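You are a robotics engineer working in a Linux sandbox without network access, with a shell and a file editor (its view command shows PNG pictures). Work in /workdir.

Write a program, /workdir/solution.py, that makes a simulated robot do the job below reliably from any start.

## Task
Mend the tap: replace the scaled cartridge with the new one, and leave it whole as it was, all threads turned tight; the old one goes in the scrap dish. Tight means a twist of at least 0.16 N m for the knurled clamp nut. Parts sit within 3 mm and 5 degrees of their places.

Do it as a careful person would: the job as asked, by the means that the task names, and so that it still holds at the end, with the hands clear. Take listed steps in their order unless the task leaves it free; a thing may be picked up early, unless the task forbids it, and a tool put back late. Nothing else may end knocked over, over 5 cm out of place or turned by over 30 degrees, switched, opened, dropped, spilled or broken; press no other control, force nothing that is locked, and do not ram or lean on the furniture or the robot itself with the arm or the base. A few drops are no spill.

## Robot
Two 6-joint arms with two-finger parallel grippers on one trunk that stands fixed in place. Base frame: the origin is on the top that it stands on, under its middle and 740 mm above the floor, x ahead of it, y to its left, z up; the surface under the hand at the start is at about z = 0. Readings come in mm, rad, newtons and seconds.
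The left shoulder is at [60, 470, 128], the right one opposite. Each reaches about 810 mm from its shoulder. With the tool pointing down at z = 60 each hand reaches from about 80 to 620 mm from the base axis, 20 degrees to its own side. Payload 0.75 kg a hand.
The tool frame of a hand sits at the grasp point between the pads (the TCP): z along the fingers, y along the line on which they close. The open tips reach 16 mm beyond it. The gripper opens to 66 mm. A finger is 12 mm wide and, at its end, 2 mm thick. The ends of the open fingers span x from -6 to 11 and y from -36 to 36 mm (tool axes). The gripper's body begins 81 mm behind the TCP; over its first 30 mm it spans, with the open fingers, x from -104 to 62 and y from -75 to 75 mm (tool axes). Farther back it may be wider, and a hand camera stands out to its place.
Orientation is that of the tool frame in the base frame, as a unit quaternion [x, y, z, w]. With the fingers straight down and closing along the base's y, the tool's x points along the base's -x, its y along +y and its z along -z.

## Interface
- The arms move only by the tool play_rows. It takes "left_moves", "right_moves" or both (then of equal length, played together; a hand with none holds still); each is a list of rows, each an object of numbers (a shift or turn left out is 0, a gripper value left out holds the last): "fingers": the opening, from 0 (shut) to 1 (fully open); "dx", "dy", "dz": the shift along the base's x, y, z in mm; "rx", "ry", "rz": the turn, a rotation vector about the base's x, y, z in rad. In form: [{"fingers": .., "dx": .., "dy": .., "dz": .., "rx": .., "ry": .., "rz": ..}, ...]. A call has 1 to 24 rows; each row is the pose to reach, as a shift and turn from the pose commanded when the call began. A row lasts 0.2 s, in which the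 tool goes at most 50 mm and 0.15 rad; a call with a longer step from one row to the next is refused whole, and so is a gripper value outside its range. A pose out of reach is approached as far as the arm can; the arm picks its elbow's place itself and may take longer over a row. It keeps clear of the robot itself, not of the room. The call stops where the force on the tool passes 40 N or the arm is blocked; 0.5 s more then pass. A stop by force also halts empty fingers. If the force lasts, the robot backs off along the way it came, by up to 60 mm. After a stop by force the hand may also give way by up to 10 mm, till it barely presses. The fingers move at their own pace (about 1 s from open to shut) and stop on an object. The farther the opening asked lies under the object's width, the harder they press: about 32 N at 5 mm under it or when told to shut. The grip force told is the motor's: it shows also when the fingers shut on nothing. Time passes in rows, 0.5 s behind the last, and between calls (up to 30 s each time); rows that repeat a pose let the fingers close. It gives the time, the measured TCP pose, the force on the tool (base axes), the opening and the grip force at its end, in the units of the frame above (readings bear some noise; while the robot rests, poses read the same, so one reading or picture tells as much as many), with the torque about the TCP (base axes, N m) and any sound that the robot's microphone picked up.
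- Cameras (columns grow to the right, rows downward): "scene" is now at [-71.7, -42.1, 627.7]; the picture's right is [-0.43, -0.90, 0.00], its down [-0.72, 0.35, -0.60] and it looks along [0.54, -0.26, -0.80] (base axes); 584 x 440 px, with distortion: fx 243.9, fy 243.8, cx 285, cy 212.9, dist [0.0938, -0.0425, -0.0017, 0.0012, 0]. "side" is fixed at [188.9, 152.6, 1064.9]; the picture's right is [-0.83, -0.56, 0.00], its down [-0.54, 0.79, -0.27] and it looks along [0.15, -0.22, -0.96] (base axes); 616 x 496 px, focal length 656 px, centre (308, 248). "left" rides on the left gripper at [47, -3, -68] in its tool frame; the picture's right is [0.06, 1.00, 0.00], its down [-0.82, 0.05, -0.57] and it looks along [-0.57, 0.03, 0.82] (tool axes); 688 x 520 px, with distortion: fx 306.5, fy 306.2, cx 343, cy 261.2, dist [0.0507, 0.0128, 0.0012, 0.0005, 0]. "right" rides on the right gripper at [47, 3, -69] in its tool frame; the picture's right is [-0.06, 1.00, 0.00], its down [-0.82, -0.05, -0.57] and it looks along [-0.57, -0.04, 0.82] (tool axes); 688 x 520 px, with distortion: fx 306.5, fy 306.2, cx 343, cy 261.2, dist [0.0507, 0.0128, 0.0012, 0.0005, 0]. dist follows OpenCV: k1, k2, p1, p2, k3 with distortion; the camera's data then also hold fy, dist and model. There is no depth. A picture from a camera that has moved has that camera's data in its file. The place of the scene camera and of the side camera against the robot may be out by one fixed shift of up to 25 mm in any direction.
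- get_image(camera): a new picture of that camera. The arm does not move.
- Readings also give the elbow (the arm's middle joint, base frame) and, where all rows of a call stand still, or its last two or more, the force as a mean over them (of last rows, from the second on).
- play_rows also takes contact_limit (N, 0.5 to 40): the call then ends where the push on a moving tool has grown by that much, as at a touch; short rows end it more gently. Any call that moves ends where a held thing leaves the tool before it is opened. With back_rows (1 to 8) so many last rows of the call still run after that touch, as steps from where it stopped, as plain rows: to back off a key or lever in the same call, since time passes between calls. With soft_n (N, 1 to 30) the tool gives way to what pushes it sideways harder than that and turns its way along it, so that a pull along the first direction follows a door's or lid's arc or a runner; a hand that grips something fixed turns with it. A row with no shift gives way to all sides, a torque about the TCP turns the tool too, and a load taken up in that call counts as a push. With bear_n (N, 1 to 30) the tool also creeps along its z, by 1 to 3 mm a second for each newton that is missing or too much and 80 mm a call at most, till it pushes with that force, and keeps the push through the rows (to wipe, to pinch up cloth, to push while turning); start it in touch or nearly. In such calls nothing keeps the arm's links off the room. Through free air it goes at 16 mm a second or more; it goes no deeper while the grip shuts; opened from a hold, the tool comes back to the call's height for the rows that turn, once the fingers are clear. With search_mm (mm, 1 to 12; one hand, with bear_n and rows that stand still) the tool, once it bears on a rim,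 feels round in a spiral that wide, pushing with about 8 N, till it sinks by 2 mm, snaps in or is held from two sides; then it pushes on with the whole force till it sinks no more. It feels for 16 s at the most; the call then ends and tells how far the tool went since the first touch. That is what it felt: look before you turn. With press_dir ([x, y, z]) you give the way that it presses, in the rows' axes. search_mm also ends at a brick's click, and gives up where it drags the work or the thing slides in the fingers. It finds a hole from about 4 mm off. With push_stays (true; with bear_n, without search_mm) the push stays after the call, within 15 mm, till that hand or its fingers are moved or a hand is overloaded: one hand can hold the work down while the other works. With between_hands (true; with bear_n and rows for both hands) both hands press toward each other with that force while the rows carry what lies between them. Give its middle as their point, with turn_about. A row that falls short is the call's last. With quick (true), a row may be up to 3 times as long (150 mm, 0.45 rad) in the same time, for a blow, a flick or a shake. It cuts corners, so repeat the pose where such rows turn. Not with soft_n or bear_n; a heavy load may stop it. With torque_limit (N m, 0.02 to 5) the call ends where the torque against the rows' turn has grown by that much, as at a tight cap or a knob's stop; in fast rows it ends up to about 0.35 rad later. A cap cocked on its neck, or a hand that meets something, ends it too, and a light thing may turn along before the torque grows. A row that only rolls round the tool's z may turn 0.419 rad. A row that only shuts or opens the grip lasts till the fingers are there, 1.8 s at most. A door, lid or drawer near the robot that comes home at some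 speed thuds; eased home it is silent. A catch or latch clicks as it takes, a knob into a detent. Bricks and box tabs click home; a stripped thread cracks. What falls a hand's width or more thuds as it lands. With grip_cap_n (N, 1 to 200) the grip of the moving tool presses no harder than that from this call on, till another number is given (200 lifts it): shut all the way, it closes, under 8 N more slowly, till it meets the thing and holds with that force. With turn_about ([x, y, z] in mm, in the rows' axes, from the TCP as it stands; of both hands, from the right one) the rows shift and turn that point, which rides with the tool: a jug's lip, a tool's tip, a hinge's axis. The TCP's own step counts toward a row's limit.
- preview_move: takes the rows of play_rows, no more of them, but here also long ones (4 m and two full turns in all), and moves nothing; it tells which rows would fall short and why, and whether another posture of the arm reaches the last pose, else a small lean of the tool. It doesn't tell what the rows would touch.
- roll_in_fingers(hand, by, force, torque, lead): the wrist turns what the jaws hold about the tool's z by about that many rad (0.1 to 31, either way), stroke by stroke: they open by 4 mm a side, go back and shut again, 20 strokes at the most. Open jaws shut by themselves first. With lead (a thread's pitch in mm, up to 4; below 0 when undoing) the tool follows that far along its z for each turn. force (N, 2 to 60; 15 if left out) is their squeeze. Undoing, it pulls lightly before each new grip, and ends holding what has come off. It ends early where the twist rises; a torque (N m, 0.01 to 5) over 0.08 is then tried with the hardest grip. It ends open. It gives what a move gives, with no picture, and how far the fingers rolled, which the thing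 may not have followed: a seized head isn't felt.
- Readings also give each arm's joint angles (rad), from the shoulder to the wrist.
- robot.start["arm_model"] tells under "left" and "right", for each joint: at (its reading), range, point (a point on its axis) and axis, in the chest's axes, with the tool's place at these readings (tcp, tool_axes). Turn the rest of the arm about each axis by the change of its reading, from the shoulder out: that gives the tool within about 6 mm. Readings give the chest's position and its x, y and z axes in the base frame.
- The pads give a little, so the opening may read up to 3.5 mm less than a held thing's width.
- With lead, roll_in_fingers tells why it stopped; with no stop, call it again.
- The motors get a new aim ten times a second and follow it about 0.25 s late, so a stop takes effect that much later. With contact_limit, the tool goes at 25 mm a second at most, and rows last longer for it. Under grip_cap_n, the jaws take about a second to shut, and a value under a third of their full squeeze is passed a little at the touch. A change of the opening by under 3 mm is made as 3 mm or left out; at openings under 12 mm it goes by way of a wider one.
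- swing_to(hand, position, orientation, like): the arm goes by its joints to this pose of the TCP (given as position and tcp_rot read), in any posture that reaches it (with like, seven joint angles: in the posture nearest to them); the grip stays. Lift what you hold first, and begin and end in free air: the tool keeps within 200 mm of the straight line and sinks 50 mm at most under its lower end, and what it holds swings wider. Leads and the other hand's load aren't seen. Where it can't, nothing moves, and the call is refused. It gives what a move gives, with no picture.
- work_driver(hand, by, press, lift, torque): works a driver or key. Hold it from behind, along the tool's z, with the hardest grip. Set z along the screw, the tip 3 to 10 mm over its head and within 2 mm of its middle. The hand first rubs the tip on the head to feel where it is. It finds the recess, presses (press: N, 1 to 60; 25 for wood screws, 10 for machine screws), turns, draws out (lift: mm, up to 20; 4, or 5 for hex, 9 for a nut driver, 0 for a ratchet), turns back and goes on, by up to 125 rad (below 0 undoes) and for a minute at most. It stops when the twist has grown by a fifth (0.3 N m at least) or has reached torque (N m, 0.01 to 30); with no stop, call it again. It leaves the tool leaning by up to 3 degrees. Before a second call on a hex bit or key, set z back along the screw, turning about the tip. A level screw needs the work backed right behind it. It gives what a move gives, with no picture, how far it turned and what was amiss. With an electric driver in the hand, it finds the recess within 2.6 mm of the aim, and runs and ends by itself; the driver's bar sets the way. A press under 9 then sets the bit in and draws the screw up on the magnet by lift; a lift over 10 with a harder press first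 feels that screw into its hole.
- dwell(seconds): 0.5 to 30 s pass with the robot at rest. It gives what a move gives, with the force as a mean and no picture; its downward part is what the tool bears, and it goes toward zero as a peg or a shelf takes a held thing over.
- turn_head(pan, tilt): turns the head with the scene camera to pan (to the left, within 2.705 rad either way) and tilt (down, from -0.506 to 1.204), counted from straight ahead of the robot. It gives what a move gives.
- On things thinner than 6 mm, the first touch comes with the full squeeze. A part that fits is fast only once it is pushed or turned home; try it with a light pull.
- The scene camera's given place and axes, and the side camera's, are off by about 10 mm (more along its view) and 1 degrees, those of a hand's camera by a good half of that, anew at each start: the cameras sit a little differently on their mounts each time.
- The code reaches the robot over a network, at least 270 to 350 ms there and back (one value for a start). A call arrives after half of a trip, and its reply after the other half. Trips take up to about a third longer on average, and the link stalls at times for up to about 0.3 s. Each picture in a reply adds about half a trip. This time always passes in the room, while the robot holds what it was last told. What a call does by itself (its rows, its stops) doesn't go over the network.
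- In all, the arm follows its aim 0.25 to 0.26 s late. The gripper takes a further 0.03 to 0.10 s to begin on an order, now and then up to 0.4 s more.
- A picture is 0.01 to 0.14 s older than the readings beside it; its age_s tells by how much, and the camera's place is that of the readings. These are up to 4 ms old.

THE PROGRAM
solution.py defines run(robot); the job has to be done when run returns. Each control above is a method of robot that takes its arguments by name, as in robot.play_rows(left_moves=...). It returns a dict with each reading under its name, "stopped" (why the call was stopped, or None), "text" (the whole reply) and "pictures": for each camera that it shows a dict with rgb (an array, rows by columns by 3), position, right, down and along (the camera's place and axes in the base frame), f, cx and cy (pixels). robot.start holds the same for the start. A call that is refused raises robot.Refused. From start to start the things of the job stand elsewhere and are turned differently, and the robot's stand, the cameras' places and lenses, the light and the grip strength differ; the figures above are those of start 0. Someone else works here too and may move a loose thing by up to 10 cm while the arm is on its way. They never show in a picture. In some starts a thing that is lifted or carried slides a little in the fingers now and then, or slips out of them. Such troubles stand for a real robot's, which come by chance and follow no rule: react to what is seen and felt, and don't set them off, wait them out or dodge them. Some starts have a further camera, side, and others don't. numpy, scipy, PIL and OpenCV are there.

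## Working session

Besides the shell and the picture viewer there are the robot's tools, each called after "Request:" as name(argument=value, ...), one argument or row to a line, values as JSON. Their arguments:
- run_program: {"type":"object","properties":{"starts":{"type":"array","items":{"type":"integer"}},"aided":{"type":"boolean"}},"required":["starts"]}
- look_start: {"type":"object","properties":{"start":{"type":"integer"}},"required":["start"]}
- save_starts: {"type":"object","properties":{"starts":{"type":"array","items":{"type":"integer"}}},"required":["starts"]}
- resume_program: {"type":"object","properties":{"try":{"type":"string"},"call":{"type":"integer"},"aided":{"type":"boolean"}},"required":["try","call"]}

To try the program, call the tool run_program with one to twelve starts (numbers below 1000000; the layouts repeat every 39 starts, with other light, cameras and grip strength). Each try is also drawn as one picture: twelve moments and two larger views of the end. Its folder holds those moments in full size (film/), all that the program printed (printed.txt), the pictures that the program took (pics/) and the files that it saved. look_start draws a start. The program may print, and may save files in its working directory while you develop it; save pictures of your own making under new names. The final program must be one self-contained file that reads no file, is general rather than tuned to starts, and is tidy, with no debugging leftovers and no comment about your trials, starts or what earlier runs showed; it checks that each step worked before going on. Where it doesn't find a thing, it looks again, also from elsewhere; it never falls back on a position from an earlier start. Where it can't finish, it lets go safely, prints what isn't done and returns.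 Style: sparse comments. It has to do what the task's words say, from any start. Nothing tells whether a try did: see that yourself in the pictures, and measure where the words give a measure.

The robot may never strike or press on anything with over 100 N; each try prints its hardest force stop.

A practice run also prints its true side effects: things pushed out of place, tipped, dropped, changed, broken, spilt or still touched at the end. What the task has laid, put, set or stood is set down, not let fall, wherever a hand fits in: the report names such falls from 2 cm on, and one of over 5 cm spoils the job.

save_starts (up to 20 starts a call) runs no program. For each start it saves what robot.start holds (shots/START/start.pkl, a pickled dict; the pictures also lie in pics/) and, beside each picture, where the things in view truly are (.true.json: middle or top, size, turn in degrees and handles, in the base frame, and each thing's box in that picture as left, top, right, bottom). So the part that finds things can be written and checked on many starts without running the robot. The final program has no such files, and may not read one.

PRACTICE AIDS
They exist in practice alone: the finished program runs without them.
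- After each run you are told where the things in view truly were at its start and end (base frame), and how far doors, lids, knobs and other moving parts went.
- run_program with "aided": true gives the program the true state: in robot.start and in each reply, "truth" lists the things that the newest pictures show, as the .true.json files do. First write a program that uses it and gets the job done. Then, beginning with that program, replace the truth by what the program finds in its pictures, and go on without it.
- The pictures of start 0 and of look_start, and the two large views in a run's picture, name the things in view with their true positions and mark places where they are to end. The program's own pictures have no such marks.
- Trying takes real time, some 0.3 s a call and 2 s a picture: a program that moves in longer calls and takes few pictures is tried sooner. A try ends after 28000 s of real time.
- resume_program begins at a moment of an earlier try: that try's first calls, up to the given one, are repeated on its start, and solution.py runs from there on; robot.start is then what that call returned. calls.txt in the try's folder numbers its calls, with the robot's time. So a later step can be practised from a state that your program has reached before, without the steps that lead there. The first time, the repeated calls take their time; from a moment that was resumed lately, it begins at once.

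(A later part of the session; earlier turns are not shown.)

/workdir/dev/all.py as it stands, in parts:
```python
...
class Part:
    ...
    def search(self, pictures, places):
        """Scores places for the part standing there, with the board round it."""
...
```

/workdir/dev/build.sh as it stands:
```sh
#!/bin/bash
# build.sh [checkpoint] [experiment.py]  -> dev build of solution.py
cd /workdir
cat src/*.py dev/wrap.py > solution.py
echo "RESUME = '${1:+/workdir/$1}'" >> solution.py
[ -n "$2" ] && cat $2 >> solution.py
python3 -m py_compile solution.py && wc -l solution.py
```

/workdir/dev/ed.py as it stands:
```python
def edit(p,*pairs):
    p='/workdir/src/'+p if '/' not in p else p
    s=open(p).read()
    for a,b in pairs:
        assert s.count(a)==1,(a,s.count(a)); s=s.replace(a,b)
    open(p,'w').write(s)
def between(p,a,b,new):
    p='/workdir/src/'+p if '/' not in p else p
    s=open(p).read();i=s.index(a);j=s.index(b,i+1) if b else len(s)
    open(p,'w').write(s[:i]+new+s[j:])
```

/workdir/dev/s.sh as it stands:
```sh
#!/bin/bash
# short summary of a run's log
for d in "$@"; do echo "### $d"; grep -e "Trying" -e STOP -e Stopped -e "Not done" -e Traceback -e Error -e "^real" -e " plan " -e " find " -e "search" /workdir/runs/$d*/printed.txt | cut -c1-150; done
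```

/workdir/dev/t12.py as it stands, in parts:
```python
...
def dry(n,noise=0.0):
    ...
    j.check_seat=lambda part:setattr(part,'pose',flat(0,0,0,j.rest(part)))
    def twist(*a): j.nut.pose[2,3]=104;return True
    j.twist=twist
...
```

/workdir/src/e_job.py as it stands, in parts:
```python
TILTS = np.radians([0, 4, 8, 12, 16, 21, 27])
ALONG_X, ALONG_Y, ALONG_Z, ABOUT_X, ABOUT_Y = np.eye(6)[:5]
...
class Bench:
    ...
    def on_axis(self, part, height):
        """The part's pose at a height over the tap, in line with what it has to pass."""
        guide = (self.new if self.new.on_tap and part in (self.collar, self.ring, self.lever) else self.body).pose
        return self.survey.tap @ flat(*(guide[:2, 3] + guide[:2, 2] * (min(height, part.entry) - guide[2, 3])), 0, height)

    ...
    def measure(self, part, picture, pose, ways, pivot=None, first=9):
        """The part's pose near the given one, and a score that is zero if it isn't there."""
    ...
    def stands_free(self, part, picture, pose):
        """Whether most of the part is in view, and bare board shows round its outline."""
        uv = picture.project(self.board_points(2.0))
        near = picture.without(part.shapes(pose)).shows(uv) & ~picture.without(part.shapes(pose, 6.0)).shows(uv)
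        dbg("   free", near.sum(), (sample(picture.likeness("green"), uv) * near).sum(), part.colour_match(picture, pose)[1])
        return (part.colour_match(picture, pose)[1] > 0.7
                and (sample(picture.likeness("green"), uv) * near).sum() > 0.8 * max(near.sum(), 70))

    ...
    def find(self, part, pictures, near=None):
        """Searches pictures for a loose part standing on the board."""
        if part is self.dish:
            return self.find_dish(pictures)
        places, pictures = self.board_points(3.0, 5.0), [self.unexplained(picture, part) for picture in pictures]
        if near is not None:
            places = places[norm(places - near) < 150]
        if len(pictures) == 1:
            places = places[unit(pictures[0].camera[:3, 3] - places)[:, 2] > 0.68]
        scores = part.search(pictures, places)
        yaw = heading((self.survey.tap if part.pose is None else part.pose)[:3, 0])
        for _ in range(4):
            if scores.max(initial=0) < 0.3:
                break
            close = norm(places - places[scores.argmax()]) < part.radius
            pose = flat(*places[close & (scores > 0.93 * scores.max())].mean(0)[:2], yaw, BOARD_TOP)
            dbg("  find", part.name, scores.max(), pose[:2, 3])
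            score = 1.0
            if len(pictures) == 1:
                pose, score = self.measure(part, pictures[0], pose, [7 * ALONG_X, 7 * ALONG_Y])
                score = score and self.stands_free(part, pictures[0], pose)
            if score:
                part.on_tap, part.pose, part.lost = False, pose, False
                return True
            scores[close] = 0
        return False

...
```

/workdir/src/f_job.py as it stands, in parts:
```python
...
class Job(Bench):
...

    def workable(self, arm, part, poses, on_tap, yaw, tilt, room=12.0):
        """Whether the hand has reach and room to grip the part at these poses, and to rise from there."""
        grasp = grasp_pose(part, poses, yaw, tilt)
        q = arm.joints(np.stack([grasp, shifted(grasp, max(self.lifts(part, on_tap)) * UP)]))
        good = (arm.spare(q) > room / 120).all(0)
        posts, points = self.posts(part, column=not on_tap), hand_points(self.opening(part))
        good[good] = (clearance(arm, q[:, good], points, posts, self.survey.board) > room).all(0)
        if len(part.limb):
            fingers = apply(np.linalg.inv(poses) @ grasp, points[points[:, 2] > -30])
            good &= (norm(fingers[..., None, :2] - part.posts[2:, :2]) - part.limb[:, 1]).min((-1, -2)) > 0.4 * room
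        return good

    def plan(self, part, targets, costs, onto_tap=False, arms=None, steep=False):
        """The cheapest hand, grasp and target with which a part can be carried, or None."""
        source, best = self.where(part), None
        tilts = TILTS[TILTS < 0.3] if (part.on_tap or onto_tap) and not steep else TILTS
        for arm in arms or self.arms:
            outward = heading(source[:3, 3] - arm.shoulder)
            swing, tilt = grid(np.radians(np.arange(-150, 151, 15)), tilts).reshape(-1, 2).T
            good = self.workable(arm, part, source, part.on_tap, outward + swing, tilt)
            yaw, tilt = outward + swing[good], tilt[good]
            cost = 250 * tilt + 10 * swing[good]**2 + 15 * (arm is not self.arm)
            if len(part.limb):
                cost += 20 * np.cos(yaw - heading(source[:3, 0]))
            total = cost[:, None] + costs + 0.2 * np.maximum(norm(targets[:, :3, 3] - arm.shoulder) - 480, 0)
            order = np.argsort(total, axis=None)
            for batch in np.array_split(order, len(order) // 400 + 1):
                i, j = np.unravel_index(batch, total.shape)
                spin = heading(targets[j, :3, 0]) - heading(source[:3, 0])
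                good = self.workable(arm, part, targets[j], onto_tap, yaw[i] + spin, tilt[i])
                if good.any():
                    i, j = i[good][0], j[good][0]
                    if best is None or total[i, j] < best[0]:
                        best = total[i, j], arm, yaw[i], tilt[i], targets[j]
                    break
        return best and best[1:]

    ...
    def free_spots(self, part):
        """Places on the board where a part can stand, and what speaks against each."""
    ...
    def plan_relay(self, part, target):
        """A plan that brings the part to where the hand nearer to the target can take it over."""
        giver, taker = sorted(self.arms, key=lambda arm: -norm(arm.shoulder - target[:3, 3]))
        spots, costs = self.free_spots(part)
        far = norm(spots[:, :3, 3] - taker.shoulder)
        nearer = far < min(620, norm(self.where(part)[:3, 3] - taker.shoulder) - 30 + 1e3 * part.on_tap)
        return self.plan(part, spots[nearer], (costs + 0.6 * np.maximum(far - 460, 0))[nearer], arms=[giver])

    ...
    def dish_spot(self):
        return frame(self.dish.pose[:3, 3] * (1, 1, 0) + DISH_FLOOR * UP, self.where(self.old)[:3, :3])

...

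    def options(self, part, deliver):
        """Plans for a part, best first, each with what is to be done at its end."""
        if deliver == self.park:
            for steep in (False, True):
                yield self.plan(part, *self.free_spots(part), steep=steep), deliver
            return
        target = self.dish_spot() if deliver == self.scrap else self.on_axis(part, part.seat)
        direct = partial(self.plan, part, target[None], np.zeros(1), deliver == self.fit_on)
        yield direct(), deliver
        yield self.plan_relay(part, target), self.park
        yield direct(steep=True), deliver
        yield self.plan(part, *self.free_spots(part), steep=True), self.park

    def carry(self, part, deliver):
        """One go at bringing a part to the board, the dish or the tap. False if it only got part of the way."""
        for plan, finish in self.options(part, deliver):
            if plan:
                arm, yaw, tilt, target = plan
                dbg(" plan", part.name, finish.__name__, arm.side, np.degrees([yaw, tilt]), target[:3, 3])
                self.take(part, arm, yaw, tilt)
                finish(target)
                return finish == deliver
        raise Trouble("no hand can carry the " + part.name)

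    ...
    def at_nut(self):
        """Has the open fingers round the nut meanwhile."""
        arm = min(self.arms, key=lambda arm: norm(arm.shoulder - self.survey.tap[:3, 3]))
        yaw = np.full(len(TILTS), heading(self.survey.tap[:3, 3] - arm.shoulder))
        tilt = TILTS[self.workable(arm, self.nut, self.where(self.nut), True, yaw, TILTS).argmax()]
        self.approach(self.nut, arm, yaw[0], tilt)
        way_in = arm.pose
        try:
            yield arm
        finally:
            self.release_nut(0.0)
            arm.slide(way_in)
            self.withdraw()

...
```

View /workdir/dev/m.png

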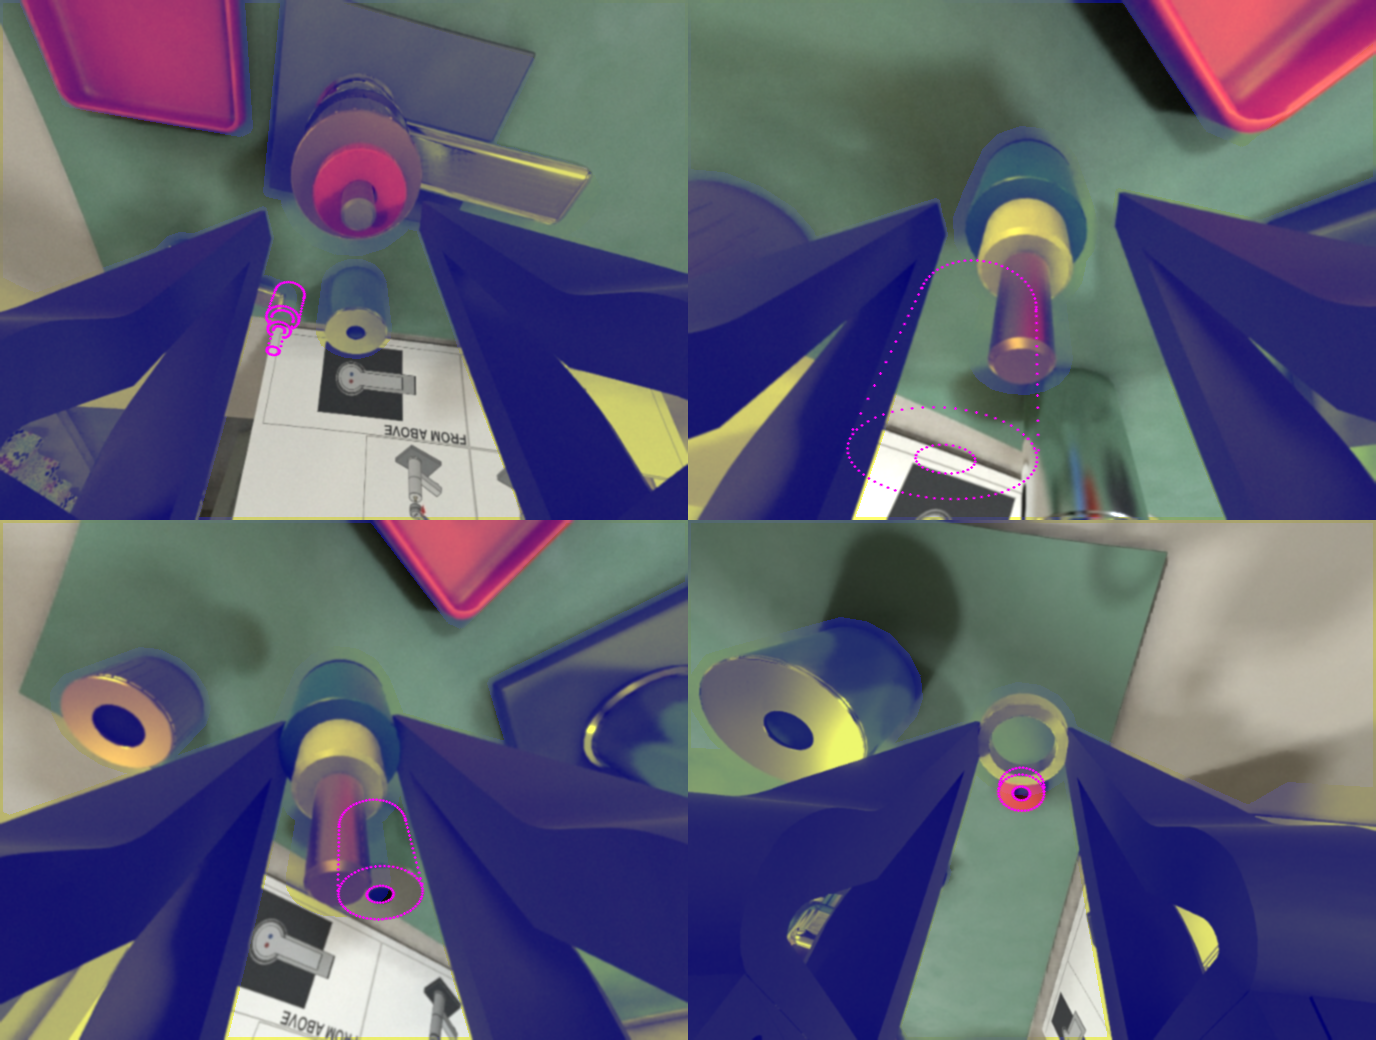

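```bash
cd /workdir/dev && python3 - <<'E'
from ed import *
edit('e_job.py',('''            score = 1.0
            if len(pictures) == 1:
                pose, score = self.measure(part, pictures[0], pose, [7 * ALONG_X, 7 * ALONG_Y])
                score = score and self.stands_free(part, pictures[0], pose)
            if score:
''','''            sure = len(pictures) > 1
            if not sure:
                pose, score = self.measure(part, pictures[0], pose, [7 * ALONG_X, 7 * ALONG_Y])
                sure = score > part.least + 0.09 and self.stands_free(part, pictures[0], pose)
            if sure:
'''))
edit('f_job.py',("def plan(self, part, targets, costs, onto_tap=False, arms=None, steep=False):","def plan(self, part, targets, costs, onto_tap=False, arms=None, steep=False, room=12.0):"),
("yaw, tilt, room=12.0):\n        \"\"\"Whether the hand","yaw, tilt, room):\n        \"\"\"Whether the hand"),
("outward + swing, tilt)\n","outward + swing, tilt, room)\n"),
("yaw[i] + spin, tilt[i])\n","yaw[i] + spin, tilt[i], room)\n"),
("True, yaw, TILTS).argmax()","True, yaw, TILTS, 12.0).argmax()"))
between('f_job.py','    def options(','    def carry(','''    def options(self, part, deliver):
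        """Plans for a part, best first, each with what is to be done at its end."""
        aside = partial(self.plan, part, *self.free_spots(part))
        if deliver != self.park:
            target = self.dish_spot() if deliver == self.scrap else self.on_axis(part, part.seat)
            direct = partial(self.plan, part, target[None], np.zeros(1), deliver == self.fit_on)
            yield direct(), deliver
            yield self.plan_relay(part, target), self.park
            yield direct(steep=True), deliver
        yield aside(), self.park
        yield aside(steep=True), self.park
        yield aside(steep=True, room=4.0), self.park

''')
E
sed -i 's/    def twist(\*a): j.nut.pose\[2,3\]=104;return True/    def twist(*a): j.nut.pose[2,3]=104;return [1,1]/' t12.py; python3 t12.py | cut -c1-110 | awk '{printf "%s; ", $0} END{print ""}' | sed 's/top [0-9]* //g; s/rows [0-9]* \[\]//g'; cd ..; dev/build.sh runs/025_start59/ck08_315.pkl
```

```text
0 room 9.1 (take off the lever) ; 1 room 8.2 (take off the lever) ; 2 room 7.5 (fit the new cartridge) ; 3 room 8.4 (put the old cartridge in the scrap dish) ; 4 room 7.1 (fit the new cartridge) ; 5 room 8.7 (put the old cartridge in the scrap dish) ; 6 room 9.3 (put the old cartridge in the scrap dish) ; 7 room 9.5 (take off the shroud) ; 8 room 9.3 (put the old cartridge in the scrap dish) ; 9 room 9.3 (take off the limiter ring) ; 10 room 8.9 (take the hands away) ; 11 room 9.3 (take off the limiter ring) ; 12 room 7.4 (fit the new cartridge) ; 13 room 9.2 (take off the lever) ; 14 room 9.9 (take the hands away) ; 15 room 9.6 (take off the shroud) ; 16 room 9.5 (take off the lever) ; 17 room 6.5 (put the old cartridge in the scrap dish) ; 18 room 7.1 (take off the thrust collar) ; 19 room 7.0 (take off the thrust collar)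 ; 20 room 8.4 (put the old cartridge in the scrap dish) ; 21 room 8.1 (fit the new cartridge) ; 22 room 9.8 (take off the shroud) ; 23 room 8.2 (take off the lever) ; 24 room 9.8 (take off the lever) ; 25 room 9.7 (take off the thrust collar) ; 26 room 9.5 (fit the new cartridge) ; 27 room 8.9 (put the old cartridge in the scrap dish) ; 28 room 9.0 (take off the thrust collar) ; 29 room 6.4 (put the old cartridge in the scrap dish) ; 30 room 8.1 (take off the shroud) ; 31 room 7.0 (take off the lever) ; 32 room 9.3 (take off the thrust collar) ; 33 room 10.0 (fit the new cartridge) ; 34 room 7.5 (take off the lever) ; 35 room 7.9 (put the old cartridge in the scrap dish) ; 36 room 8.0 (fit the new cartridge) ; 37 room 8.2 (put the old cartridge in the scrap dish) ; 38 room 9.0 (take off the lever) ; 
1704 solution.py
```

Request:
resume_program(
  try="025_start59",
  call=315,
)

```text
start 59: the program ran to its end; ended at 1252 s after 377 calls; force stops 2, the hardest at 40 N; side effects: none; picture: runs/026_start59/film.png
truly, at the start (base frame, mm): mixer tap body middle [286.0, 10.0, 62.0], turned -109.0 degrees; new cartridge middle [358.0, -165.0, 45.0], turned -143.0 degrees; chrome shroud middle [275.0, -20.0, 129.0], turned -109.0 degrees; tap lever middle [287.0, 13.0, 179.0], turned -109.0 degrees; scrap dish top [253.0, -189.0, 12.0], turned -92.0 degrees; scrap dish middle [253.0, -189.0, 19.0], turned -92.0 degrees; green work board middle [341.0, 59.0, 4.0], turned -92.0 degrees; leaflet middle [636.0, 54.0, 133.0], turned -89.0 degrees
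truly, at the end (base frame, mm): mixer tap body middle [285.0, 5.0, 62.0], turned -111.0 degrees; new cartridge middle [273.0, -26.0, 135.0], turned -145.0 degrees; chrome shroud middle [274.0, -26.0, 129.0], turned -109.0 degrees; tap lever middle [286.0, 8.0, 179.0], turned -110.0 degrees; scaled cartridge middle [254.0, -189.0, 49.0], turned -109.0 degrees; scrap dish top [253.0, -189.0, 12.0], turned -92.0 degrees; blue pyjama top middle [359.0, 542.0, 36.0], its own corners (two of the hem, then the upper outer ends) [[354.0, 621.0, 5.0], [364.0, 549.0, 5.0], [261.0, 493.0, 5.0], [436.0, 597.0, 5.0]], the middle of its top edge [338.0, 458.0, 9.0], 20% lying open; washing tub middle [350.0, 545.0, 42.0], turned 180.0 degrees; peg tray middle [340.0, -460.0, 15.0], turned -90.0 degrees; peg middle [225.0, -450.0, 8.0], turned -100.0 degrees; scrap dish middle [253.0, -189.0, 19.0], turned -92.0 degrees
   drive lag 10.21 res 2.36 went 0.3 miss [-0.   -0.09] z 195.64 F [ 10.5 -21.2  10.3] 47.3 
 664 p45        drive lag 10.04 res -1.22 went 7.17 miss [ 0.32 -0.9 ] z 188.47 F [  7.  -15.    4.8] 47.3 
 665 p45        drive lag 11.93 res 4.35 went 1.61 miss [ 0.1  -0.83] z 186.87 F [  8.7 -20.5  11.8] 47.3 
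 666 p45        drive lag 15.26 res 5.28 went 0.17 miss [ 0.11 -0.84] z 186.7 F [  8.5 -18.6  12.3] 47.3 
 667 p45        drive lag 22.05 res 9.4 went 0.21 miss [ 0.15 -0.62] z 186.48 F [  7.3 -16.5  15.9] 47.3 
 668 p45        drive lag 29.05 res 9.15 went -0.0 miss [ 0.29 -0.8 ] z 186.48 F [ 0.8 -1.9 11.8] 47.3 
 669 p45        drive lag 35.63 res 16.39 went 0.42 miss [ 0.2 -0.7] z 186.07 F [  5.4 -14.1  22.3] 47.3 
 670 p45        drive lag 38.93 res 11.86 went 0.21 miss [-0.02 -0.97] z 185.86 F [-4.6  8.6 11.7] 47.3 
 671 p45        drive lag 36.42 res 17.7 went 9.51 miss [ 0.05 -1.88] z 176.35 F [  5.9 -10.6  22.7] 47.3 
 675 p46     look 21 21 [274.81 -25.35] 69.31 [-0.52 -0.17 -0.26 -0.42 -0.29  0.06]
 675 p46     measure lever outline 0.66 colour 1.0 [ 0.19 -1.81  1.17] tilt [0. 0.] spin 0.46 at [274.79 -25.31 161.17]
 676 p46        settle 0 [ 1.07 -2.34 -6.17] [-0.03 -0.03 -0.02]
 677 p46        settle 1 [ 0.22 -0.76  0.34] [0.22 0.11 0.37]
 678 p46        settle 2 [ 0.1  -0.37 -0.61] [ 0.52  0.2  -0.03]
 679 p46        drive lag 0.0 res -1.8 went 4.77 miss [ 0.02 -0.73] z 203.56 F [  7.7 -17.4   5.1] 15.2 
 680 p46        drive lag 3.04 res 1.88 went 0.96 miss [-0.23 -0.12] z 202.59 F [  9.  -21.8  10. ] 15.4 
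 681 p46        drive lag 9.91 res 3.38 went 0.13 miss [-0.11 -0.16] z 202.47 F [  9.  -18.7  10.8] 15.2 
 682 p46        drive lag 17.02 res 2.05 went -0.11 miss [ 0.48 -1.28] z 202.58 F [-0.7  3.6  3.2] 15.2 
 683 p46        drive lag 23.43 res 12.67 went 0.6 miss [ 0.26 -0.91] z 201.98 F [  7.1 -13.8  18.9] 15.2 
 684 p46        drive lag 30.11 res 13.08 went 0.32 miss [ 0.23 -1.03] z 201.67 F [ 0.6 -2.1 15.9] 15.2 
 685 p46        drive lag 36.71 res 19.14 went 0.39 miss [ 0.1  -1.18] z 201.27 F [  4.9 -10.6  24.5] 15.2 snap
 691 p47     look 20 20 [274.86 -25.31] 69.3 [-0.31 -0.05 -0.12 -0.2  -0.16  0.08]
 691 p47     measure lever outline 0.64 colour 1.0 [ 0.   -0.4  -0.88] tilt [0. 0.] spin -0.02 at [274.83 -25.67 159.71]
 691 p47     measure lever outline 0.65 colour 1.0 [0.   0.18 0.  ] tilt [0. 0.] spin 0.52 at [274.83 -25.49 160.  ]
 691 p47  == 13 take the hands away t 1246 real 1078
real 1084 cpu 24 calls 377 pics 47 t 1252
```

```bash
cd /workdir && dev/s.sh 026; ls -la runs/026_start59 | grep log; sed -n '1,/== 9/p' runs/026_start59/printed.txt | grep -v settle | cut -c1-140 | sed 's/  */ /g' | head -90
```

```text
### 026
 315 p0    plan thrust collar fit_on left [-34.93   4.  ] [275.92 -22.96 134.  ]
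Trying again: the thrust collar isn't where it should be
 326 p3     find thrust collar 1.0 [421.4 287.3]
 326 p3    plan thrust collar fit_on left [-26.62   4.  ] [275.78 -23.52 134.  ]
 359 p9    plan clamp nut fit_on right [91.8  0. ] [275.33 -21.09 104.  ]
 479 p22   plan limiter ring fit_on left [-44.95   4.  ] [274.6  -27.07 149.  ]
 526 p27     STOP stopped in row 3 (left hand): the force on the tool passed its limit at 40 N (the readings are from after the stop); the commanded p
 532 p28   plan shroud fit_on right [46.93  0.  ] [274.96 -25.31  98.  ]
 585 p35   plan lever fit_on left [-86.59   4.  ] [274.68 -27.38 160.  ]
Trying again: the lever isn't in its place
 641 p41   plan lever fit_on left [-96.55   4.  ] [274.94 -25.52 160.  ]
real 1084 cpu 24 calls 377 pics 47 t 1252
-rw-r--r--  1 agent agent 20000000 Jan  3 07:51 log.pkl.00
-rw-r--r--  1 agent agent  2672195 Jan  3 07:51 log.pkl.01
 315 p0 == 8 fit the thrust collar t 610 real 0
 315 p0 plan thrust collar fit_on left [-34.93 4. ] [275.92 -22.96 134. ]
 318 p1 look 8 8 [275.88 -22.72] 70.82 [ 0.27 0.7 0.82 -0. 0.43 -0.13]
 318 p1 measure thrust collar outline 0.83 colour 1.0 [-0.08 0.05 0. ] tilt [0. 0.] spin 0.0 at [373. 251.48 8. ]
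 321 p2 look 0 0 [275.9 -22.7] 70.81 [ 0.2 0.83 0.8 0.03 0.37 -0.06]
 321 p2 measure thrust collar outline 0.14 colour 0.0 [-3.03 -5.87 0. ] tilt [0. 0.] spin 0.0 at [369.97 245.61 8. ]
Trying again: the thrust collar isn't where it should be
 325 p2 == 8 fit the thrust collar t 632 real 24
 326 p3 look 9 10 [275.76 -23.15] 71.05 [ 0.86 0.8 0.52 0.35 0.07 -0.31]
 326 p3 find thrust collar 1.0 [421.4 287.3]
 326 p3 measure thrust collar outline 0.83 colour 1.0 [0.57 1.3 0. ] tilt [0. 0.] spin 0.0 at [421.97 288.6 8. ]
 326 p3 free 172 172.0 0.92
 326 p3 plan thrust collar fit_on left [-26.62 4. ] [275.78 -23.52 134. ]
 328 p4 look 0 0 [275.74 -23.1 ] 71.04 [ 0.57 0.64 0.61 0.42 0.19 -0.01]
 328 p4 measure thrust collar outline 0.83 colour 1.0 [-0.07 -0.33 0. ] tilt [0. 0.] spin 0.0 at [421.9 288.27 8. ]
 331 p5 look 0 0 [275.76 -23.09] 71.04 [ 0.18 0.66 0.68 -0.01 0.29 -0.06]
 331 p5 measure thrust collar outline 0.76 colour 1.0 [0.08 0.78 0. ] tilt [0. 0.] spin 0.0 at [421.98 289.06 8. ]
 332 p5 grip 28.4 24.1
 334 p6 look 0 0 [275.71 -23.03] 71.04 [0.73 0.64 0.46 0.65 0.02 0.06]
 334 p6 measure thrust collar outline 0.65 colour 1.0 [ 0.99 -0.14 -1.2 ] tilt [ 0.45 -0.07] spin 0.0 at [421.76 289.8 84.76]
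 334 p6 measure thrust collar outline 0.67 colour 1.0 [-0.63 0.2 0.49] tilt [ 2.43 -1.07] spin 0.0 at [421.13 290. 85.25]
 334 p6 measure thrust collar outline 0.67 colour 1.0 [-0.46 0.24 0.32] tilt [ 2.24 -0.98] spin 0.0 at [421.3 290.04 85.08]
 334 p6 in hand [ 2.82 0.32 22.64] [-4.12 0.01] width 28.4
 336 p7 look 50 50 [275.63 -21.41] 70.77 [-0.29 -0.15 -0.1 -0.05 0. 0.21]
 336 p7 measure thrust collar outline 0.63 colour 1.0 [ 0.21 -0.09 -0.71] tilt [ 0.04 -0.15] spin 0.0 at [274.86 -24.79 180.47]
 336 p7 measure thrust collar outline 0.64 colour 1.0 [-0.49 0.18 0.65] tilt [ 1.27 -0.75] spin 0.0 at [274.37 -24.62 181.12]
 336 p7 measure thrust collar outline 0.64 colour 1.0 [-0.39 0.19 0.51] tilt [ 1.25 -0.74] spin 0.0 at [274.47 -24.6 180.98]
 336 p7 in hand [ 2.64 0.34 23.36] [-4.12 0.01] width 27.5
 342 p8 look 47 47 [275.62 -21.07] 70.84 [-0.25 -0.43 -0.32 -0.03 -0.06 0.13]
 342 p8 measure thrust collar outline 0.62 colour 1.0 [ 0.16 -0.02 -0.25] tilt [ 0.09 -0.25] spin 0.0 at [274.72 -22.98 155.24]
 342 p8 measure thrust collar outline 0.63 colour 1.0 [-0.42 0.15 0.52] tilt [ 1.24 -0.83] spin 0.0 at [274.3 -22.83 155.77]
 342 p8 measure thrust collar outline 0.63 colour 1.0 [-0.35 0.17 0.42] tilt [ 1.15 -0.78] spin 0.0 at [274.37 -22.81 155.67]
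 342 p8 in hand [ 2.51 0.39 23.62] [-4.12 0.01] width 27.5
 348 p8 drive lag 1.08 res -1.37 went 2.92 miss [-0.69 0.82] z 172.26 F [ 9.1 -20.3 5.7] 27.5 
 349 p8 drive lag 3.26 res -0.86 went 1.82 miss [0.23 0.96] z 170.44 F [ 8.7 -20.1 6.1] 27.5 
 350 p8 drive lag 6.66 res -2.13 went 0.09 miss [0.26 0.74] z 170.35 F [ 5.7 -13.1 3.1] 27.5 
 351 p8 drive lag 9.67 res 0.22 went 4.0 miss [-0.63 -0.28] z 166.35 F [ 7. -14.4 5.8] 27.5 
 352 p8 drive lag 10.16 res -3.63 went 3.01 miss [-0.4 -1.02] z 163.34 F [-0.2 1.2 -1.9] 27.5 
 353 p8 drive lag 13.66 res -4.25 went -0.0 miss [-0.4 -1.02] z 163.34 F [-4.3 9.7 -4.6] 27.5 
 354 p8 drive lag 16.55 res 1.93 went 4.11 miss [-0.31 -0.81] z 159.24 F [ 1.9 -4.9 5.1] 27.5 
 355 p8 drive lag 17.08 res 7.96 went 2.97 miss [-0.58 -1.03] z 156.27 F [ 7.2 -11.5 12.9] 27.5 
 359 p9 look 49 49 [275.33 -21.09] 70.81 [-0.39 -0.17 -0.19 -0.25 -0.11 0.04]
 359 p9 measure thrust collar outline 0.78 colour 0.92 [-1.58 -0.29 0.8 ] tilt [0. 0.] spin 0.0 at [274.31 -20.83 134.8 ]
 359 p9 measure thrust collar outline 0.78 colour 0.92 [ 0.27 -0.03 0. ] tilt [0. 0.] spin 0.0 at [274.58 -20.86 134. ]
 359 p9 stem 0.73 [-0.7 0.21]
 359 p9 == 9 fit the clamp nut t 688 real 118
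```

View /workdir/runs/026_start59/film.png

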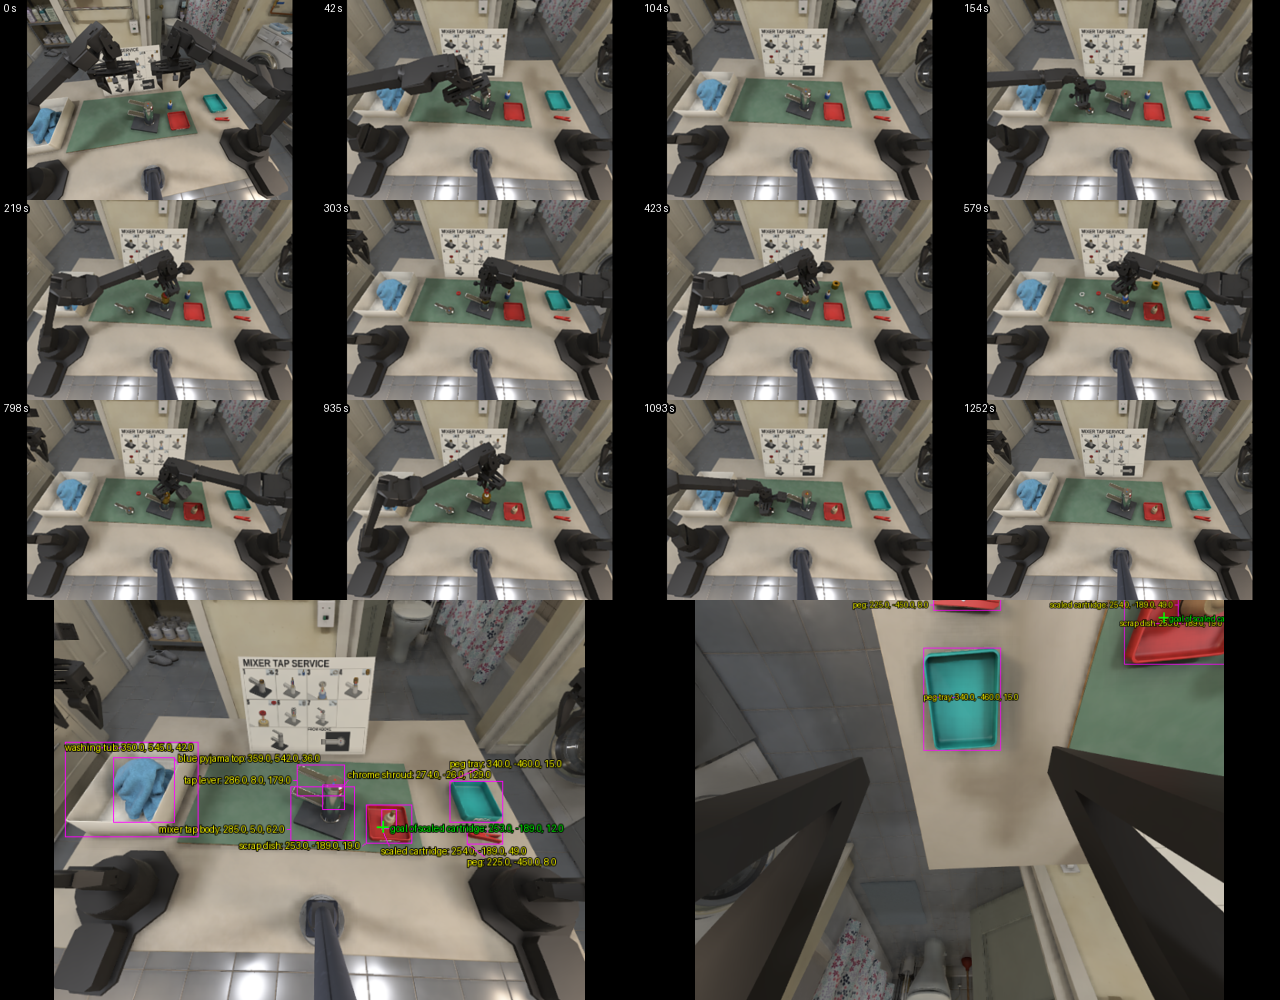

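```bash
cd /workdir && cat > dev/st3.py <<'E'
import re,glob,sys,numpy as np
for f in sorted(glob.glob('/workdir/runs/*/printed.txt')):
    if int(f.split('/')[-2][:3])<int(sys.argv[1]): continue
    out=[];on=False
    for l in open(f):
        if ' plan ' in l:
            on=any(w in l for w in sys.argv[2:])
            if on: out.append('| '+l.split()[4 if l.split()[3] not in('lever','shroud') else 3][:4]+(' on' if 'fit_on' in l else ' off'))
        m=re.search(r'in hand \[(.*?)\] \[(.*?)\] width (\S+)',l)
        if m and on: out.append('%.1f/%.1f'%(float(m[1].split()[2]),float(m[3])))
    if out: print(f.split('/')[-2],*out)
E
python3 dev/st3.py 20 collar ring; sed -n '/== 12/,/Trying/p' runs/026_start59/printed.txt | grep -v -e settle | cut -c1-140 | sed 's/  */ /g' | sed -n '8,62p'
```

```text
020_start2 | ring off 20.8/28.9 20.5/28.9 | coll off 22.1/27.7 21.9/27.7 | coll on 20.9/27.3 20.4/27.3 21.1/27.3 | ring on 21.5/28.5 21.3/28.5
020_start6 | ring off 20.1/28.3 19.4/28.3 | coll off 22.7/27.6 22.1/27.6 | coll on 20.3/27.6 20.9/27.6 20.9/27.6 | ring on 20.2/28.5 21.4/28.5
022_start2 | coll on 22.2/27.3 22.6/27.3 22.9/27.3 | ring on 19.4/28.5 19.6/28.5
023_start39 | ring off 20.1/27.9 19.8/27.9 | coll off 22.0/28.4 21.8/28.4
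023_start42 | ring off 20.9/28.9 20.4/28.9 | coll off 20.7/27.5 20.8/27.5 | coll on 21.9/27.9 21.6/27.9 21.4/27.9 | ring on 20.1/28.6 19.7/28.6
023_start67 | ring off 23.2/28.4 22.2/28.4 | coll off 21.0/28.4 22.2/28.4 | coll on 22.4/27.7 21.1/27.7 21.3/27.7 | ring on 21.6/28.4 20.4/28.4
025_start44 | ring off 20.6/28.0 20.7/28.0 | coll off 20.8/28.0 20.7/28.0 | coll on 21.5/28.3 21.5/28.3 21.9/28.3 | ring on 20.2/28.6 20.1/28.6
025_start59 | ring off 22.1/28.4 22.0/28.4 | coll off 22.2/28.6 21.6/28.6 | coll on
025_start78 | ring off 18.2/27.9 18.1/27.9 | coll off 20.7/28.3 19.8/28.3 | coll on 22.8/28.1 22.5/28.1 23.1/28.1 | ring on 18.8/27.9 18.9/27.9
026_start59 | coll on | coll on 22.6/28.4 23.4/27.5 23.6/27.5 | ring on 23.1/28.4 22.9/28.4
 596 p38 look 40 42 [275.3 -26.5] 69.51 [-0.04 -0.03 0.18 0.37 0.41 0.36]
 596 p38 measure lever outline 0.6 colour 1.0 [ 0.04 -0.06 -0.06] tilt [ 0.04 -0.39] spin -0.25 at [251.84 179.42 84.74]
 596 p38 measure lever outline 0.61 colour 1.0 [-0.07 -0.27 -0.21] tilt [ 0.02 -0.07] spin 0.02 at [251.77 179.15 84.53]
 596 p38 measure lever outline 0.6 colour 1.0 [ 0.01 -0.13 -0.1 ] tilt [ 0.02 -0.11] spin 0.03 at [251.85 179.29 84.64]
 596 p38 in hand [ 3.66 0.03 20.36] [-4.38 0.45] width 47.3
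 598 p39 look 20 20 [275.05 -25.63] 69.38 [-0.55 -0.26 -0.44 -0.43 -0.51 -0.01]
 598 p39 measure lever outline 0.7 colour 1.0 [-0.02 0.08 0.2 ] tilt [-0.04 -0.36] spin -0.4 at [274.76 -31.37 174.04]
 598 p39 measure lever outline 0.71 colour 1.0 [ 0.09 -0.12 -0.1 ] tilt [-0.08 0.28] spin 0.44 at [274.85 -31.49 173.94]
 598 p39 measure lever outline 0.7 colour 1.0 [ 0.01 -0.08 -0.12] tilt [-0.05 -0.25] spin 0.16 at [274.77 -31.45 173.92]
 598 p39 in hand [ 3.72 0.03 20.16] [-4.38 0.45] width 47.3
 603 p39 drive lag 0.4 res -2.37 went 3.6 miss [ 0.07 -0.36] z 193.24 F [ 11. -24.7 6.3] 47.3 
 604 p39 drive lag 2.08 res -3.27 went 2.31 miss [-0.09 -0.57] z 190.92 F [ 10.8 -24.2 5.2] 47.3 
 605 p39 drive lag 6.02 res 0.23 went 0.07 miss [-0.05 -0.55] z 190.86 F [ 9.8 -22.6 8.3] 47.3 
 606 p39 drive lag 12.82 res 3.04 went 0.2 miss [-0.06 -0.51] z 190.65 F [ 8.2 -20.4 10.5] 47.3 
 607 p39 drive lag 14.45 res 0.33 went 5.36 miss [ 0.39 -1.59] z 185.29 F [ 4.1 -12.5 5.5] 47.3 
 608 p39 drive lag 14.72 res 3.7 went 3.23 miss [-0.09 -1.1 ] z 182.06 F [ 7.8 -19.3 10.7] 47.3 
 609 p39 drive lag 17.93 res 6.15 went 0.29 miss [-0.06 -0.93] z 181.77 F [ 7.3 -19.1 13.1] 47.3 
 610 p39 drive lag 24.95 res 7.73 went -0.02 miss [-0.11 -0.93] z 181.79 F [ 3.2 -7.9 11.9] 47.3 
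 611 p39 drive lag 31.74 res 13.81 went 0.21 miss [-0.11 -0.98] z 181.58 F [ 6. -16. 20.1] 47.3 
 612 p39 drive lag 38.65 res 19.09 went 0.09 miss [-0.18 -0.9 ] z 181.49 F [ 4.7 -11.7 24.4] 47.3 
 613 p39 drive lag 40.65 res 15.03 went 1.5 miss [-0.04 -1.14] z 179.99 F [ 0.1 -0.1 17.3] 46.9 
 614 p39 drive lag 40.93 res 19.12 went 3.22 miss [-0.12 -1.38] z 176.77 F [ 4.2 -9.9 23.9] 46.9 
 618 p40 look 21 21 [275.07 -25.43] 69.35 [-0.3 -0.08 -0.21 -0.08 -0.28 0.13]
 618 p40 measure lever outline 0.63 colour 1.0 [-0.28 -1.3 1.34] tilt [0. 0.] spin -6.53 at [274.71 -25.38 161.34]
 627 p40 drive lag 0.0 res -0.97 went 4.32 miss [ 0.78 -0.07] z 202.5 F [ 10.9 -23.6 7.7] 15.2 
 628 p40 drive lag 3.97 res 1.82 went 0.03 miss [0.64 0.21] z 202.47 F [ 10.3 -20.3 9.7] 15.2 
 629 p40 drive lag 10.95 res 4.19 went 0.02 miss [ 0.81 -0.1 ] z 202.45 F [ 9.4 -18.8 11.7] 15.2 
 630 p40 drive lag 17.92 res 8.63 went 0.03 miss [ 1.12 -1.87] z 202.42 F [ 7.1 -14.2 14.9] 15.2 
 631 p40 drive lag 24.6 res 13.67 went 0.32 miss [ 1.34 -2. ] z 202.1 F [ 5. -10.8 19. ] 15.4 
 632 p40 drive lag 31.5 res 14.28 went 0.1 miss [ 1.35 -1.94] z 202.0 F [-1.4 4.7 15.3] 15.4 
 633 p40 drive lag 34.92 res 13.88 went 0.08 miss [ 1.16 -1.28] z 201.92 F [-7.3 17.4 11.3] 15.4 
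 634 p40 drive lag 41.4 res 27.21 went 0.52 miss [ 0.63 -1.3 ] z 201.4 F [ 2. -4.6 31. ] 15.4 snap
 640 p41 look 21 21 [275.12 -25.5 ] 69.39 [-0.47 -0.01 -0.08 -0.42 -0.11 0.01]
 640 p41 measure lever outline 0.62 colour 1.0 [ 0.51 -0.46 -0.93] tilt [0. 0.] spin 0.37 at [275.26 -25.91 159.74]
Trying again: the lever isn't in its place
 641 p41 == 12 fit the lever t 1172 real 927
 641 p41 plan lever fit_on left [-96.55 4. ] [274.94 -25.52 160. ]
 643 p42 look 20 20 [275.12 -25.55] 69.42 [-0.2 0.05 -0.12 -0.07 -0.26 0.04]
 643 p42 measure lever outline 0.68 colour 1.0 [-0.24 -0.08 0. ] tilt [0. 0.] spin -0.12 at [275.02 -26.04 159.74]
 646 p43 look 19 19 [275.18 -25.53] 69.4 [-0.21 0.03 -0.08 -0.18 -0.16 0.01]
 646 p43 measure lever outline 0.69 colour 1.0 [-0.12 -0.05 0. ] tilt [0. 0.] spin -0.1 at [274.97 -26.07 159.74]
 647 p43 grip 47.3 31.3
 648 p43 drive lag 4.04 res -0.59 went -0.04 miss [-0.09 -0.01] z 182.73 F [-8.6 18.3 -6.2] 47.3 snap
 649 p43 drive lag 10.94 res 6.28 went 0.1 miss [-0.1 -0.06] z 182.83 F [ -8.2 17.5 -12.9] 47.3 snap
 650 p43 drive lag 17.94 res 8.09 went -0.0 miss [ 0.02 -0.04] z 182.83 F [ -5.7 13.4 -13.6] 47.3 snap
 651 p43 drive lag 24.94 res 8.03 went -0.0 miss [ 0.06 -0.14] z 182.83 F [ -3.4 8.2 -12.2] 47.3 snap
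 652 p43 drive lag 16.09 res 5.06 went 15.85 miss [-0.39 2.46] z 198.68 F [ 0.8 -1.2 -6.8] 47.3 snappop
 654 p44 look 20 20 [274.99 -25.45] 69.29 [-0.67 -0.27 -0.33 -0.54 -0.32 0.07]
 654 p44 measure lever outline 0.65 colour 1.0 [ 0.11 0.39 -2.16] tilt [-0.13 -0.01] spin -0.49 at [276.12 -24.83 179.68]
 654 p44 measure lever outline 0.67 colour 1.0 [-0.02 -0.36 -0.19] tilt [0.01 1.19] spin 0.15 at [276.09 -25.19 179.49]
 654 p44 measure lever outline 0.67 colour 1.0 [-0.04 -0.36 -0.25] tilt [0.01 1.12] spin 0.13 at [276.07 -25.19 179.43]
 654 p44 in hand [ 4.44 0.07 24.96] [-3.68 -0.13] width 47.3
 656 p45 look 20 20 [274.87 -25.48] 69.32 [-0.4 -0.19 -0.27 -0.26 -0.3 0.02]
 656 p45 measure lever outline 0.67 colour 1.0 [0.02 0.07 0.06] tilt [ 0.05 -0.02] spin 0.21 at [275.27 -25.19 182.11]
 656 p45 measure lever outline 0.68 colour 1.0 [-0. -0.37 -0.22] tilt [0.05 0.74] spin 0.09 at [275.27 -25.55 181.89]
```

```bash
cd /workdir && sed -n '/== 9/,/== 11/p' runs/026_start59/printed.txt | grep -v -e settle | cut -c1-140 | sed 's/  */ /g' | awk '/ turn /{printf "%s ", $4":"$7$8; next} {print}' | sed -n '16,140p' | grep -v -e " look " | cut -c1-600
```

```text
 372 p13 measure clamp nut outline 0.67 colour 1.0 [ 0. -0.08 -0.21] tilt [-0.45 -0.13] spin 0.0 at [276.37 -19.05 183.04]
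 372 p13 in hand [ 3.81 0.14 33.58] [-0.01 -0.14] width 44.9
 377 p14 measure clamp nut outline 0.67 colour 1.0 [ 0.08 -0.13 0.13] tilt [-0.21 0.1 ] spin 0.0 at [275.56 -22.16 128.54]
 377 p14 measure clamp nut outline 0.68 colour 1.0 [ 0.03 -0.32 -0.22] tilt [-0.24 1.34] spin 0.0 at [275.59 -22.49 128.32]
 377 p14 measure clamp nut outline 0.68 colour 1.0 [ 0.01 -0.31 -0.25] tilt [-0.24 1.34] spin 0.0 at [275.57 -22.48 128.29]
 377 p14 in hand [ 3.94 0.06 33.45] [-0.01 -0.14] width 44.9
 379 p14 drive lag 0.6 res -0.18 went 3.4 miss [ 0.34 -0.07] z 150.55 F [2.2 5.8 3.2] 44.9 
 380 p14 drive lag 1.11 res 0.08 went 3.49 miss [ 0.27 -0.23] z 147.06 F [1.6 4.9 3.2] 44.9 
 381 p14 drive lag 4.14 res 0.97 went 0.97 miss [ 0.69 -0.02] z 146.09 F [1.7 3.4 3.8] 44.9 
 382 p14 drive lag 7.78 res 6.06 went 3.36 miss [-0.13 0.23] z 142.73 F [-2. -4. 7.1] 44.9 
 386 p15 measure clamp nut outline 0.7 colour 0.99 [0.34 0. 0.23] tilt [0. 0.] spin 0.0 at [276.45 -22.64 109.49]
 386 p15 measure clamp nut outline 0.69 colour 0.99 [0.02 0.2 0. ] tilt [0. 0.] spin 0.0 at [276.47 -22.44 108.6 ]
 386 p15 stem 0.71 [-0.56 0.34]
 388 p16 measure clamp nut outline 0.65 colour 1.0 [ 0.05 -0.21 0. ] tilt [0. 0.] spin 0.0 at [276.42 -22.65 108.6 ]
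 391 p17 measure clamp nut outline 0.63 colour 1.0 [-0.22 0.1 0. ] tilt [0. 0.] spin 0.0 at [276.2 -22.47 108.6 ]
 393 p18 measure clamp nut outline 0.65 colour 1.0 [0.51 0.27 0.86] tilt [0. 0.] spin 0.0 at [276.92 -21.22 109.46]
 403 p18 grip 44.7 17.8 [-0.25 0.15 0.04]
 404 p18 drive lag 3.0 res 2.02 went -0.0 miss [-0.08 0.36] z 139.18 F [3.3 6.7 5.6] 44.7 
 411 p19 measure clamp nut outline 0.65 colour 1.0 [-0.29 -0.29 -1.61] tilt [0. 0.] spin 0.0 at [276.35 -21.95 107.85]
 421 p19 grip 45.1 17.8 [-0.03 0.06 -0.01]
 422 p19 drive lag 3.01 res -0.71 went -0.01 miss [0.03 0.04] z 141.06 F [3.7 9.1 3.4] 45.1 
 429 p20 measure clamp nut outline 0.66 colour 1.0 [-0.04 -0.21 -1.1 ] tilt [0. 0.] spin 0.0 at [276.54 -24.08 106.75]
 439 p20 grip 45.1 17.4 [-0.23 0.17 0.09]
 440 p20 drive lag 3.0 res 5.32 went -0.0 miss [-0. 0.01] z 137.84 F [ 5.3 10. 9.7] 45.1 
 447 p21 measure clamp nut outline 0.65 colour 1.0 [-0.23 0.27 -1.55] tilt [0. 0.] spin 0.0 at [276.16 -24.78 105.2 ]
 457 p21 grip 45.3 16.1 [-0.3 0.17 0.05]
 458 p21 drive lag 3.01 res 1.59 went -0.01 miss [0.04 0.09] z 140.87 F [1.5 4. 4.5] 45.3 
 479 p22 measure clamp nut outline 0.67 colour 1.0 [-0.28 -0.17 -0.15] tilt [0. 0.] spin 0.0 at [275.13 -27.18 105.04]
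 479 p22 stem 0.72 [-0.57 -0.1 ]
 479 p22 == 10 fit the limiter ring t 894 real 432
 479 p22 plan limiter ring fit_on left [-44.95 4. ] [274.6 -27.07 149. ]
 482 p23 measure limiter ring outline 0.75 colour 1.0 [-0.61 -1.02 0. ] tilt [0. 0.] spin 0.0 at [383.05 145.94 8. ]
 486 p24 measure limiter ring outline 0.66 colour 1.0 [-0. 0.55 0. ] tilt [0. 0.] spin 0.0 at [383.04 146.5 8. ]
 488 p24 grip 28.4 22.5
 490 p25 measure limiter ring outline 0.69 colour 1.0 [ 0.9 -0.51 -1.65] tilt [-0.3 -0.09] spin 0.0 at [383.68 147.43 83.46]
 490 p25 measure limiter ring outline 0.71 colour 1.0 [-0.47 0.34 0.66] tilt [ 0.93 -1.31] spin 0.0 at [383.2 147.76 84.12]
 490 p25 measure limiter ring outline 0.7 colour 1.0 [-0.46 0.46 0.77] tilt [ 0.94 -1.33] spin 0.0 at [383.22 147.89 84.23]
 490 p25 in hand [ 4.14 0.28 23.05] [-4.34 -0.3 ] width 28.4
 492 p26 measure limiter ring outline 0.66 colour 1.0 [-0.09 -0.07 0.17] tilt [-0. 0.13] spin 0.0 at [274.2 -27.15 182.1 ]
 492 p26 measure limiter ring outline 0.67 colour 1.0 [-0.4 0.41 0.52] tilt [ 1.23 -1.15] spin 0.0 at [273.79 -26.74 182.62]
 492 p26 measure limiter ring outline 0.67 colour 1.0 [-0.37 0.39 0.5 ] tilt [ 1.23 -1.15] spin 0.0 at [273.82 -26.76 182.6 ]
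 492 p26 in hand [ 4.14 0.16 22.88] [-4.34 -0.3 ] width 28.4
 499 p26 drive lag 0.0 res -0.56 went 5.27 miss [-0.32 0.6 ] z 196.29 F [ 8.1 -20.7 7. ] 28.4 
 500 p26 drive lag 0.0 res -1.31 went 7.11 miss [-0.38 0.22] z 189.17 F [ 9.8 -23.6 6.9] 28.4 
 501 p26 drive lag 0.0 res -2.15 went 6.17 miss [-0.75 0.03] z 183.01 F [ 9.6 -21.8 5.5] 28.4 
 502 p26 drive lag 0.0 res -1.59 went 8.41 miss [-0.58 -0.24] z 174.6 F [ 9.2 -23. 6.1] 28.4 
 503 p26 drive lag 0.1 res 0.74 went 3.9 miss [-0.41 -0.29] z 170.7 F [ 8.6 -20. 7.7] 28.4 
 504 p26 drive lag 4.08 res 2.22 went 0.02 miss [-0.45 -0.3 ] z 170.68 F [ 9.1 -18.8 9. ] 28.4 
 505 p26 drive lag 11.11 res 7.08 went -0.03 miss [-0.43 -0.32] z 170.71 F [ 7.2 -16.4 13.3] 28.4 
 509 p27 measure limiter ring outline 0.61 colour 0.8 [-0.88 0.93 1.92] tilt [0. 0.] spin 0.0 at [273.9 -24.37 150.92]
 515 p27 drive lag 2.0 res -1.98 went 2.0 miss [ 0.06 -0.83] z 177.09 F [ 9.1 -20.3 5.2] 17.4 
 516 p27 drive lag 3.32 res -1.03 went 2.68 miss [-0.16 -0.08] z 174.42 F [ 9. -20.3 6.1] 17.4 
 517 p27 drive lag 6.81 res 1.4 went 0.02 miss [-0. -0.31] z 174.4 F [ 8.8 -19.5 8.4] 17.4 
 518 p27 drive lag 13.88 res 2.25 went -0.08 miss [ 0.01 -0.44] z 174.48 F [ 4.6 -8.7 6.6] 17.4 
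 519 p27 drive lag 20.92 res 1.33 went -0.04 miss [ 0.5 -1.49] z 174.51 F [-2.2 8.9 1.3] 17.2 
 520 p27 drive lag 27.82 res 12.14 went 0.1 miss [ 0.49 -1.58] z 174.42 F [ 4.6 -8.7 16.7] 17.2 
 521 p27 drive lag 34.79 res 17.23 went 0.03 miss [ 0.49 -1.58] z 174.39 F [ 4.4 -9.8 22.1] 17.2 
 522 p27 drive lag 38.28 res 16.03 went 0.01 miss [ 0.49 -1.51] z 174.37 F [-2.3 7.4 16.6] 17.2 
 523 p27 drive lag 41.7 res 18.66 went 0.08 miss [ 0.5 -1.56] z 174.3 F [-3.1 7.9 19.1] 17.2 
 524 p27 drive lag 45.18 res 24.89 went 0.02 miss [ 0.11 -1.37] z 174.28 F [ 4. -8.1 29.5] 17.2 
 525 p27 drive lag 48.21 res 24.11 went 0.48 miss [-0.27 -0.69] z 173.8 F [ 0.9 1.5 26.4] 17.2 
 526 p27 STOP stopped in row 3 (left hand): the force on the tool passed its limit at 40 N (the readings are from after the stop); the c
 526 p27 drive lag inf res 3.51 went -0.3 miss [-0.26 -0.3 ] z 174.1 F [ 5. -11.9 8.6] 17.2 
 532 p28 measure limiter ring outline 0.64 colour 0.8 [ 0.33 -0.65 0.7 ] tilt [0. 0.] spin 0.0 at [274.15 -24.99 150.66]
 532 p28 measure limiter ring outline 0.63 colour 0.79 [ 0.56 -0.44 0. ] tilt [0. 0.] spin 0.0 at [274.7 -25.43 149. ]
 532 p28 stem 0.68 [-0.44 0.14]
 532 p28 == 11 fit the shroud t 985 real 567
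```

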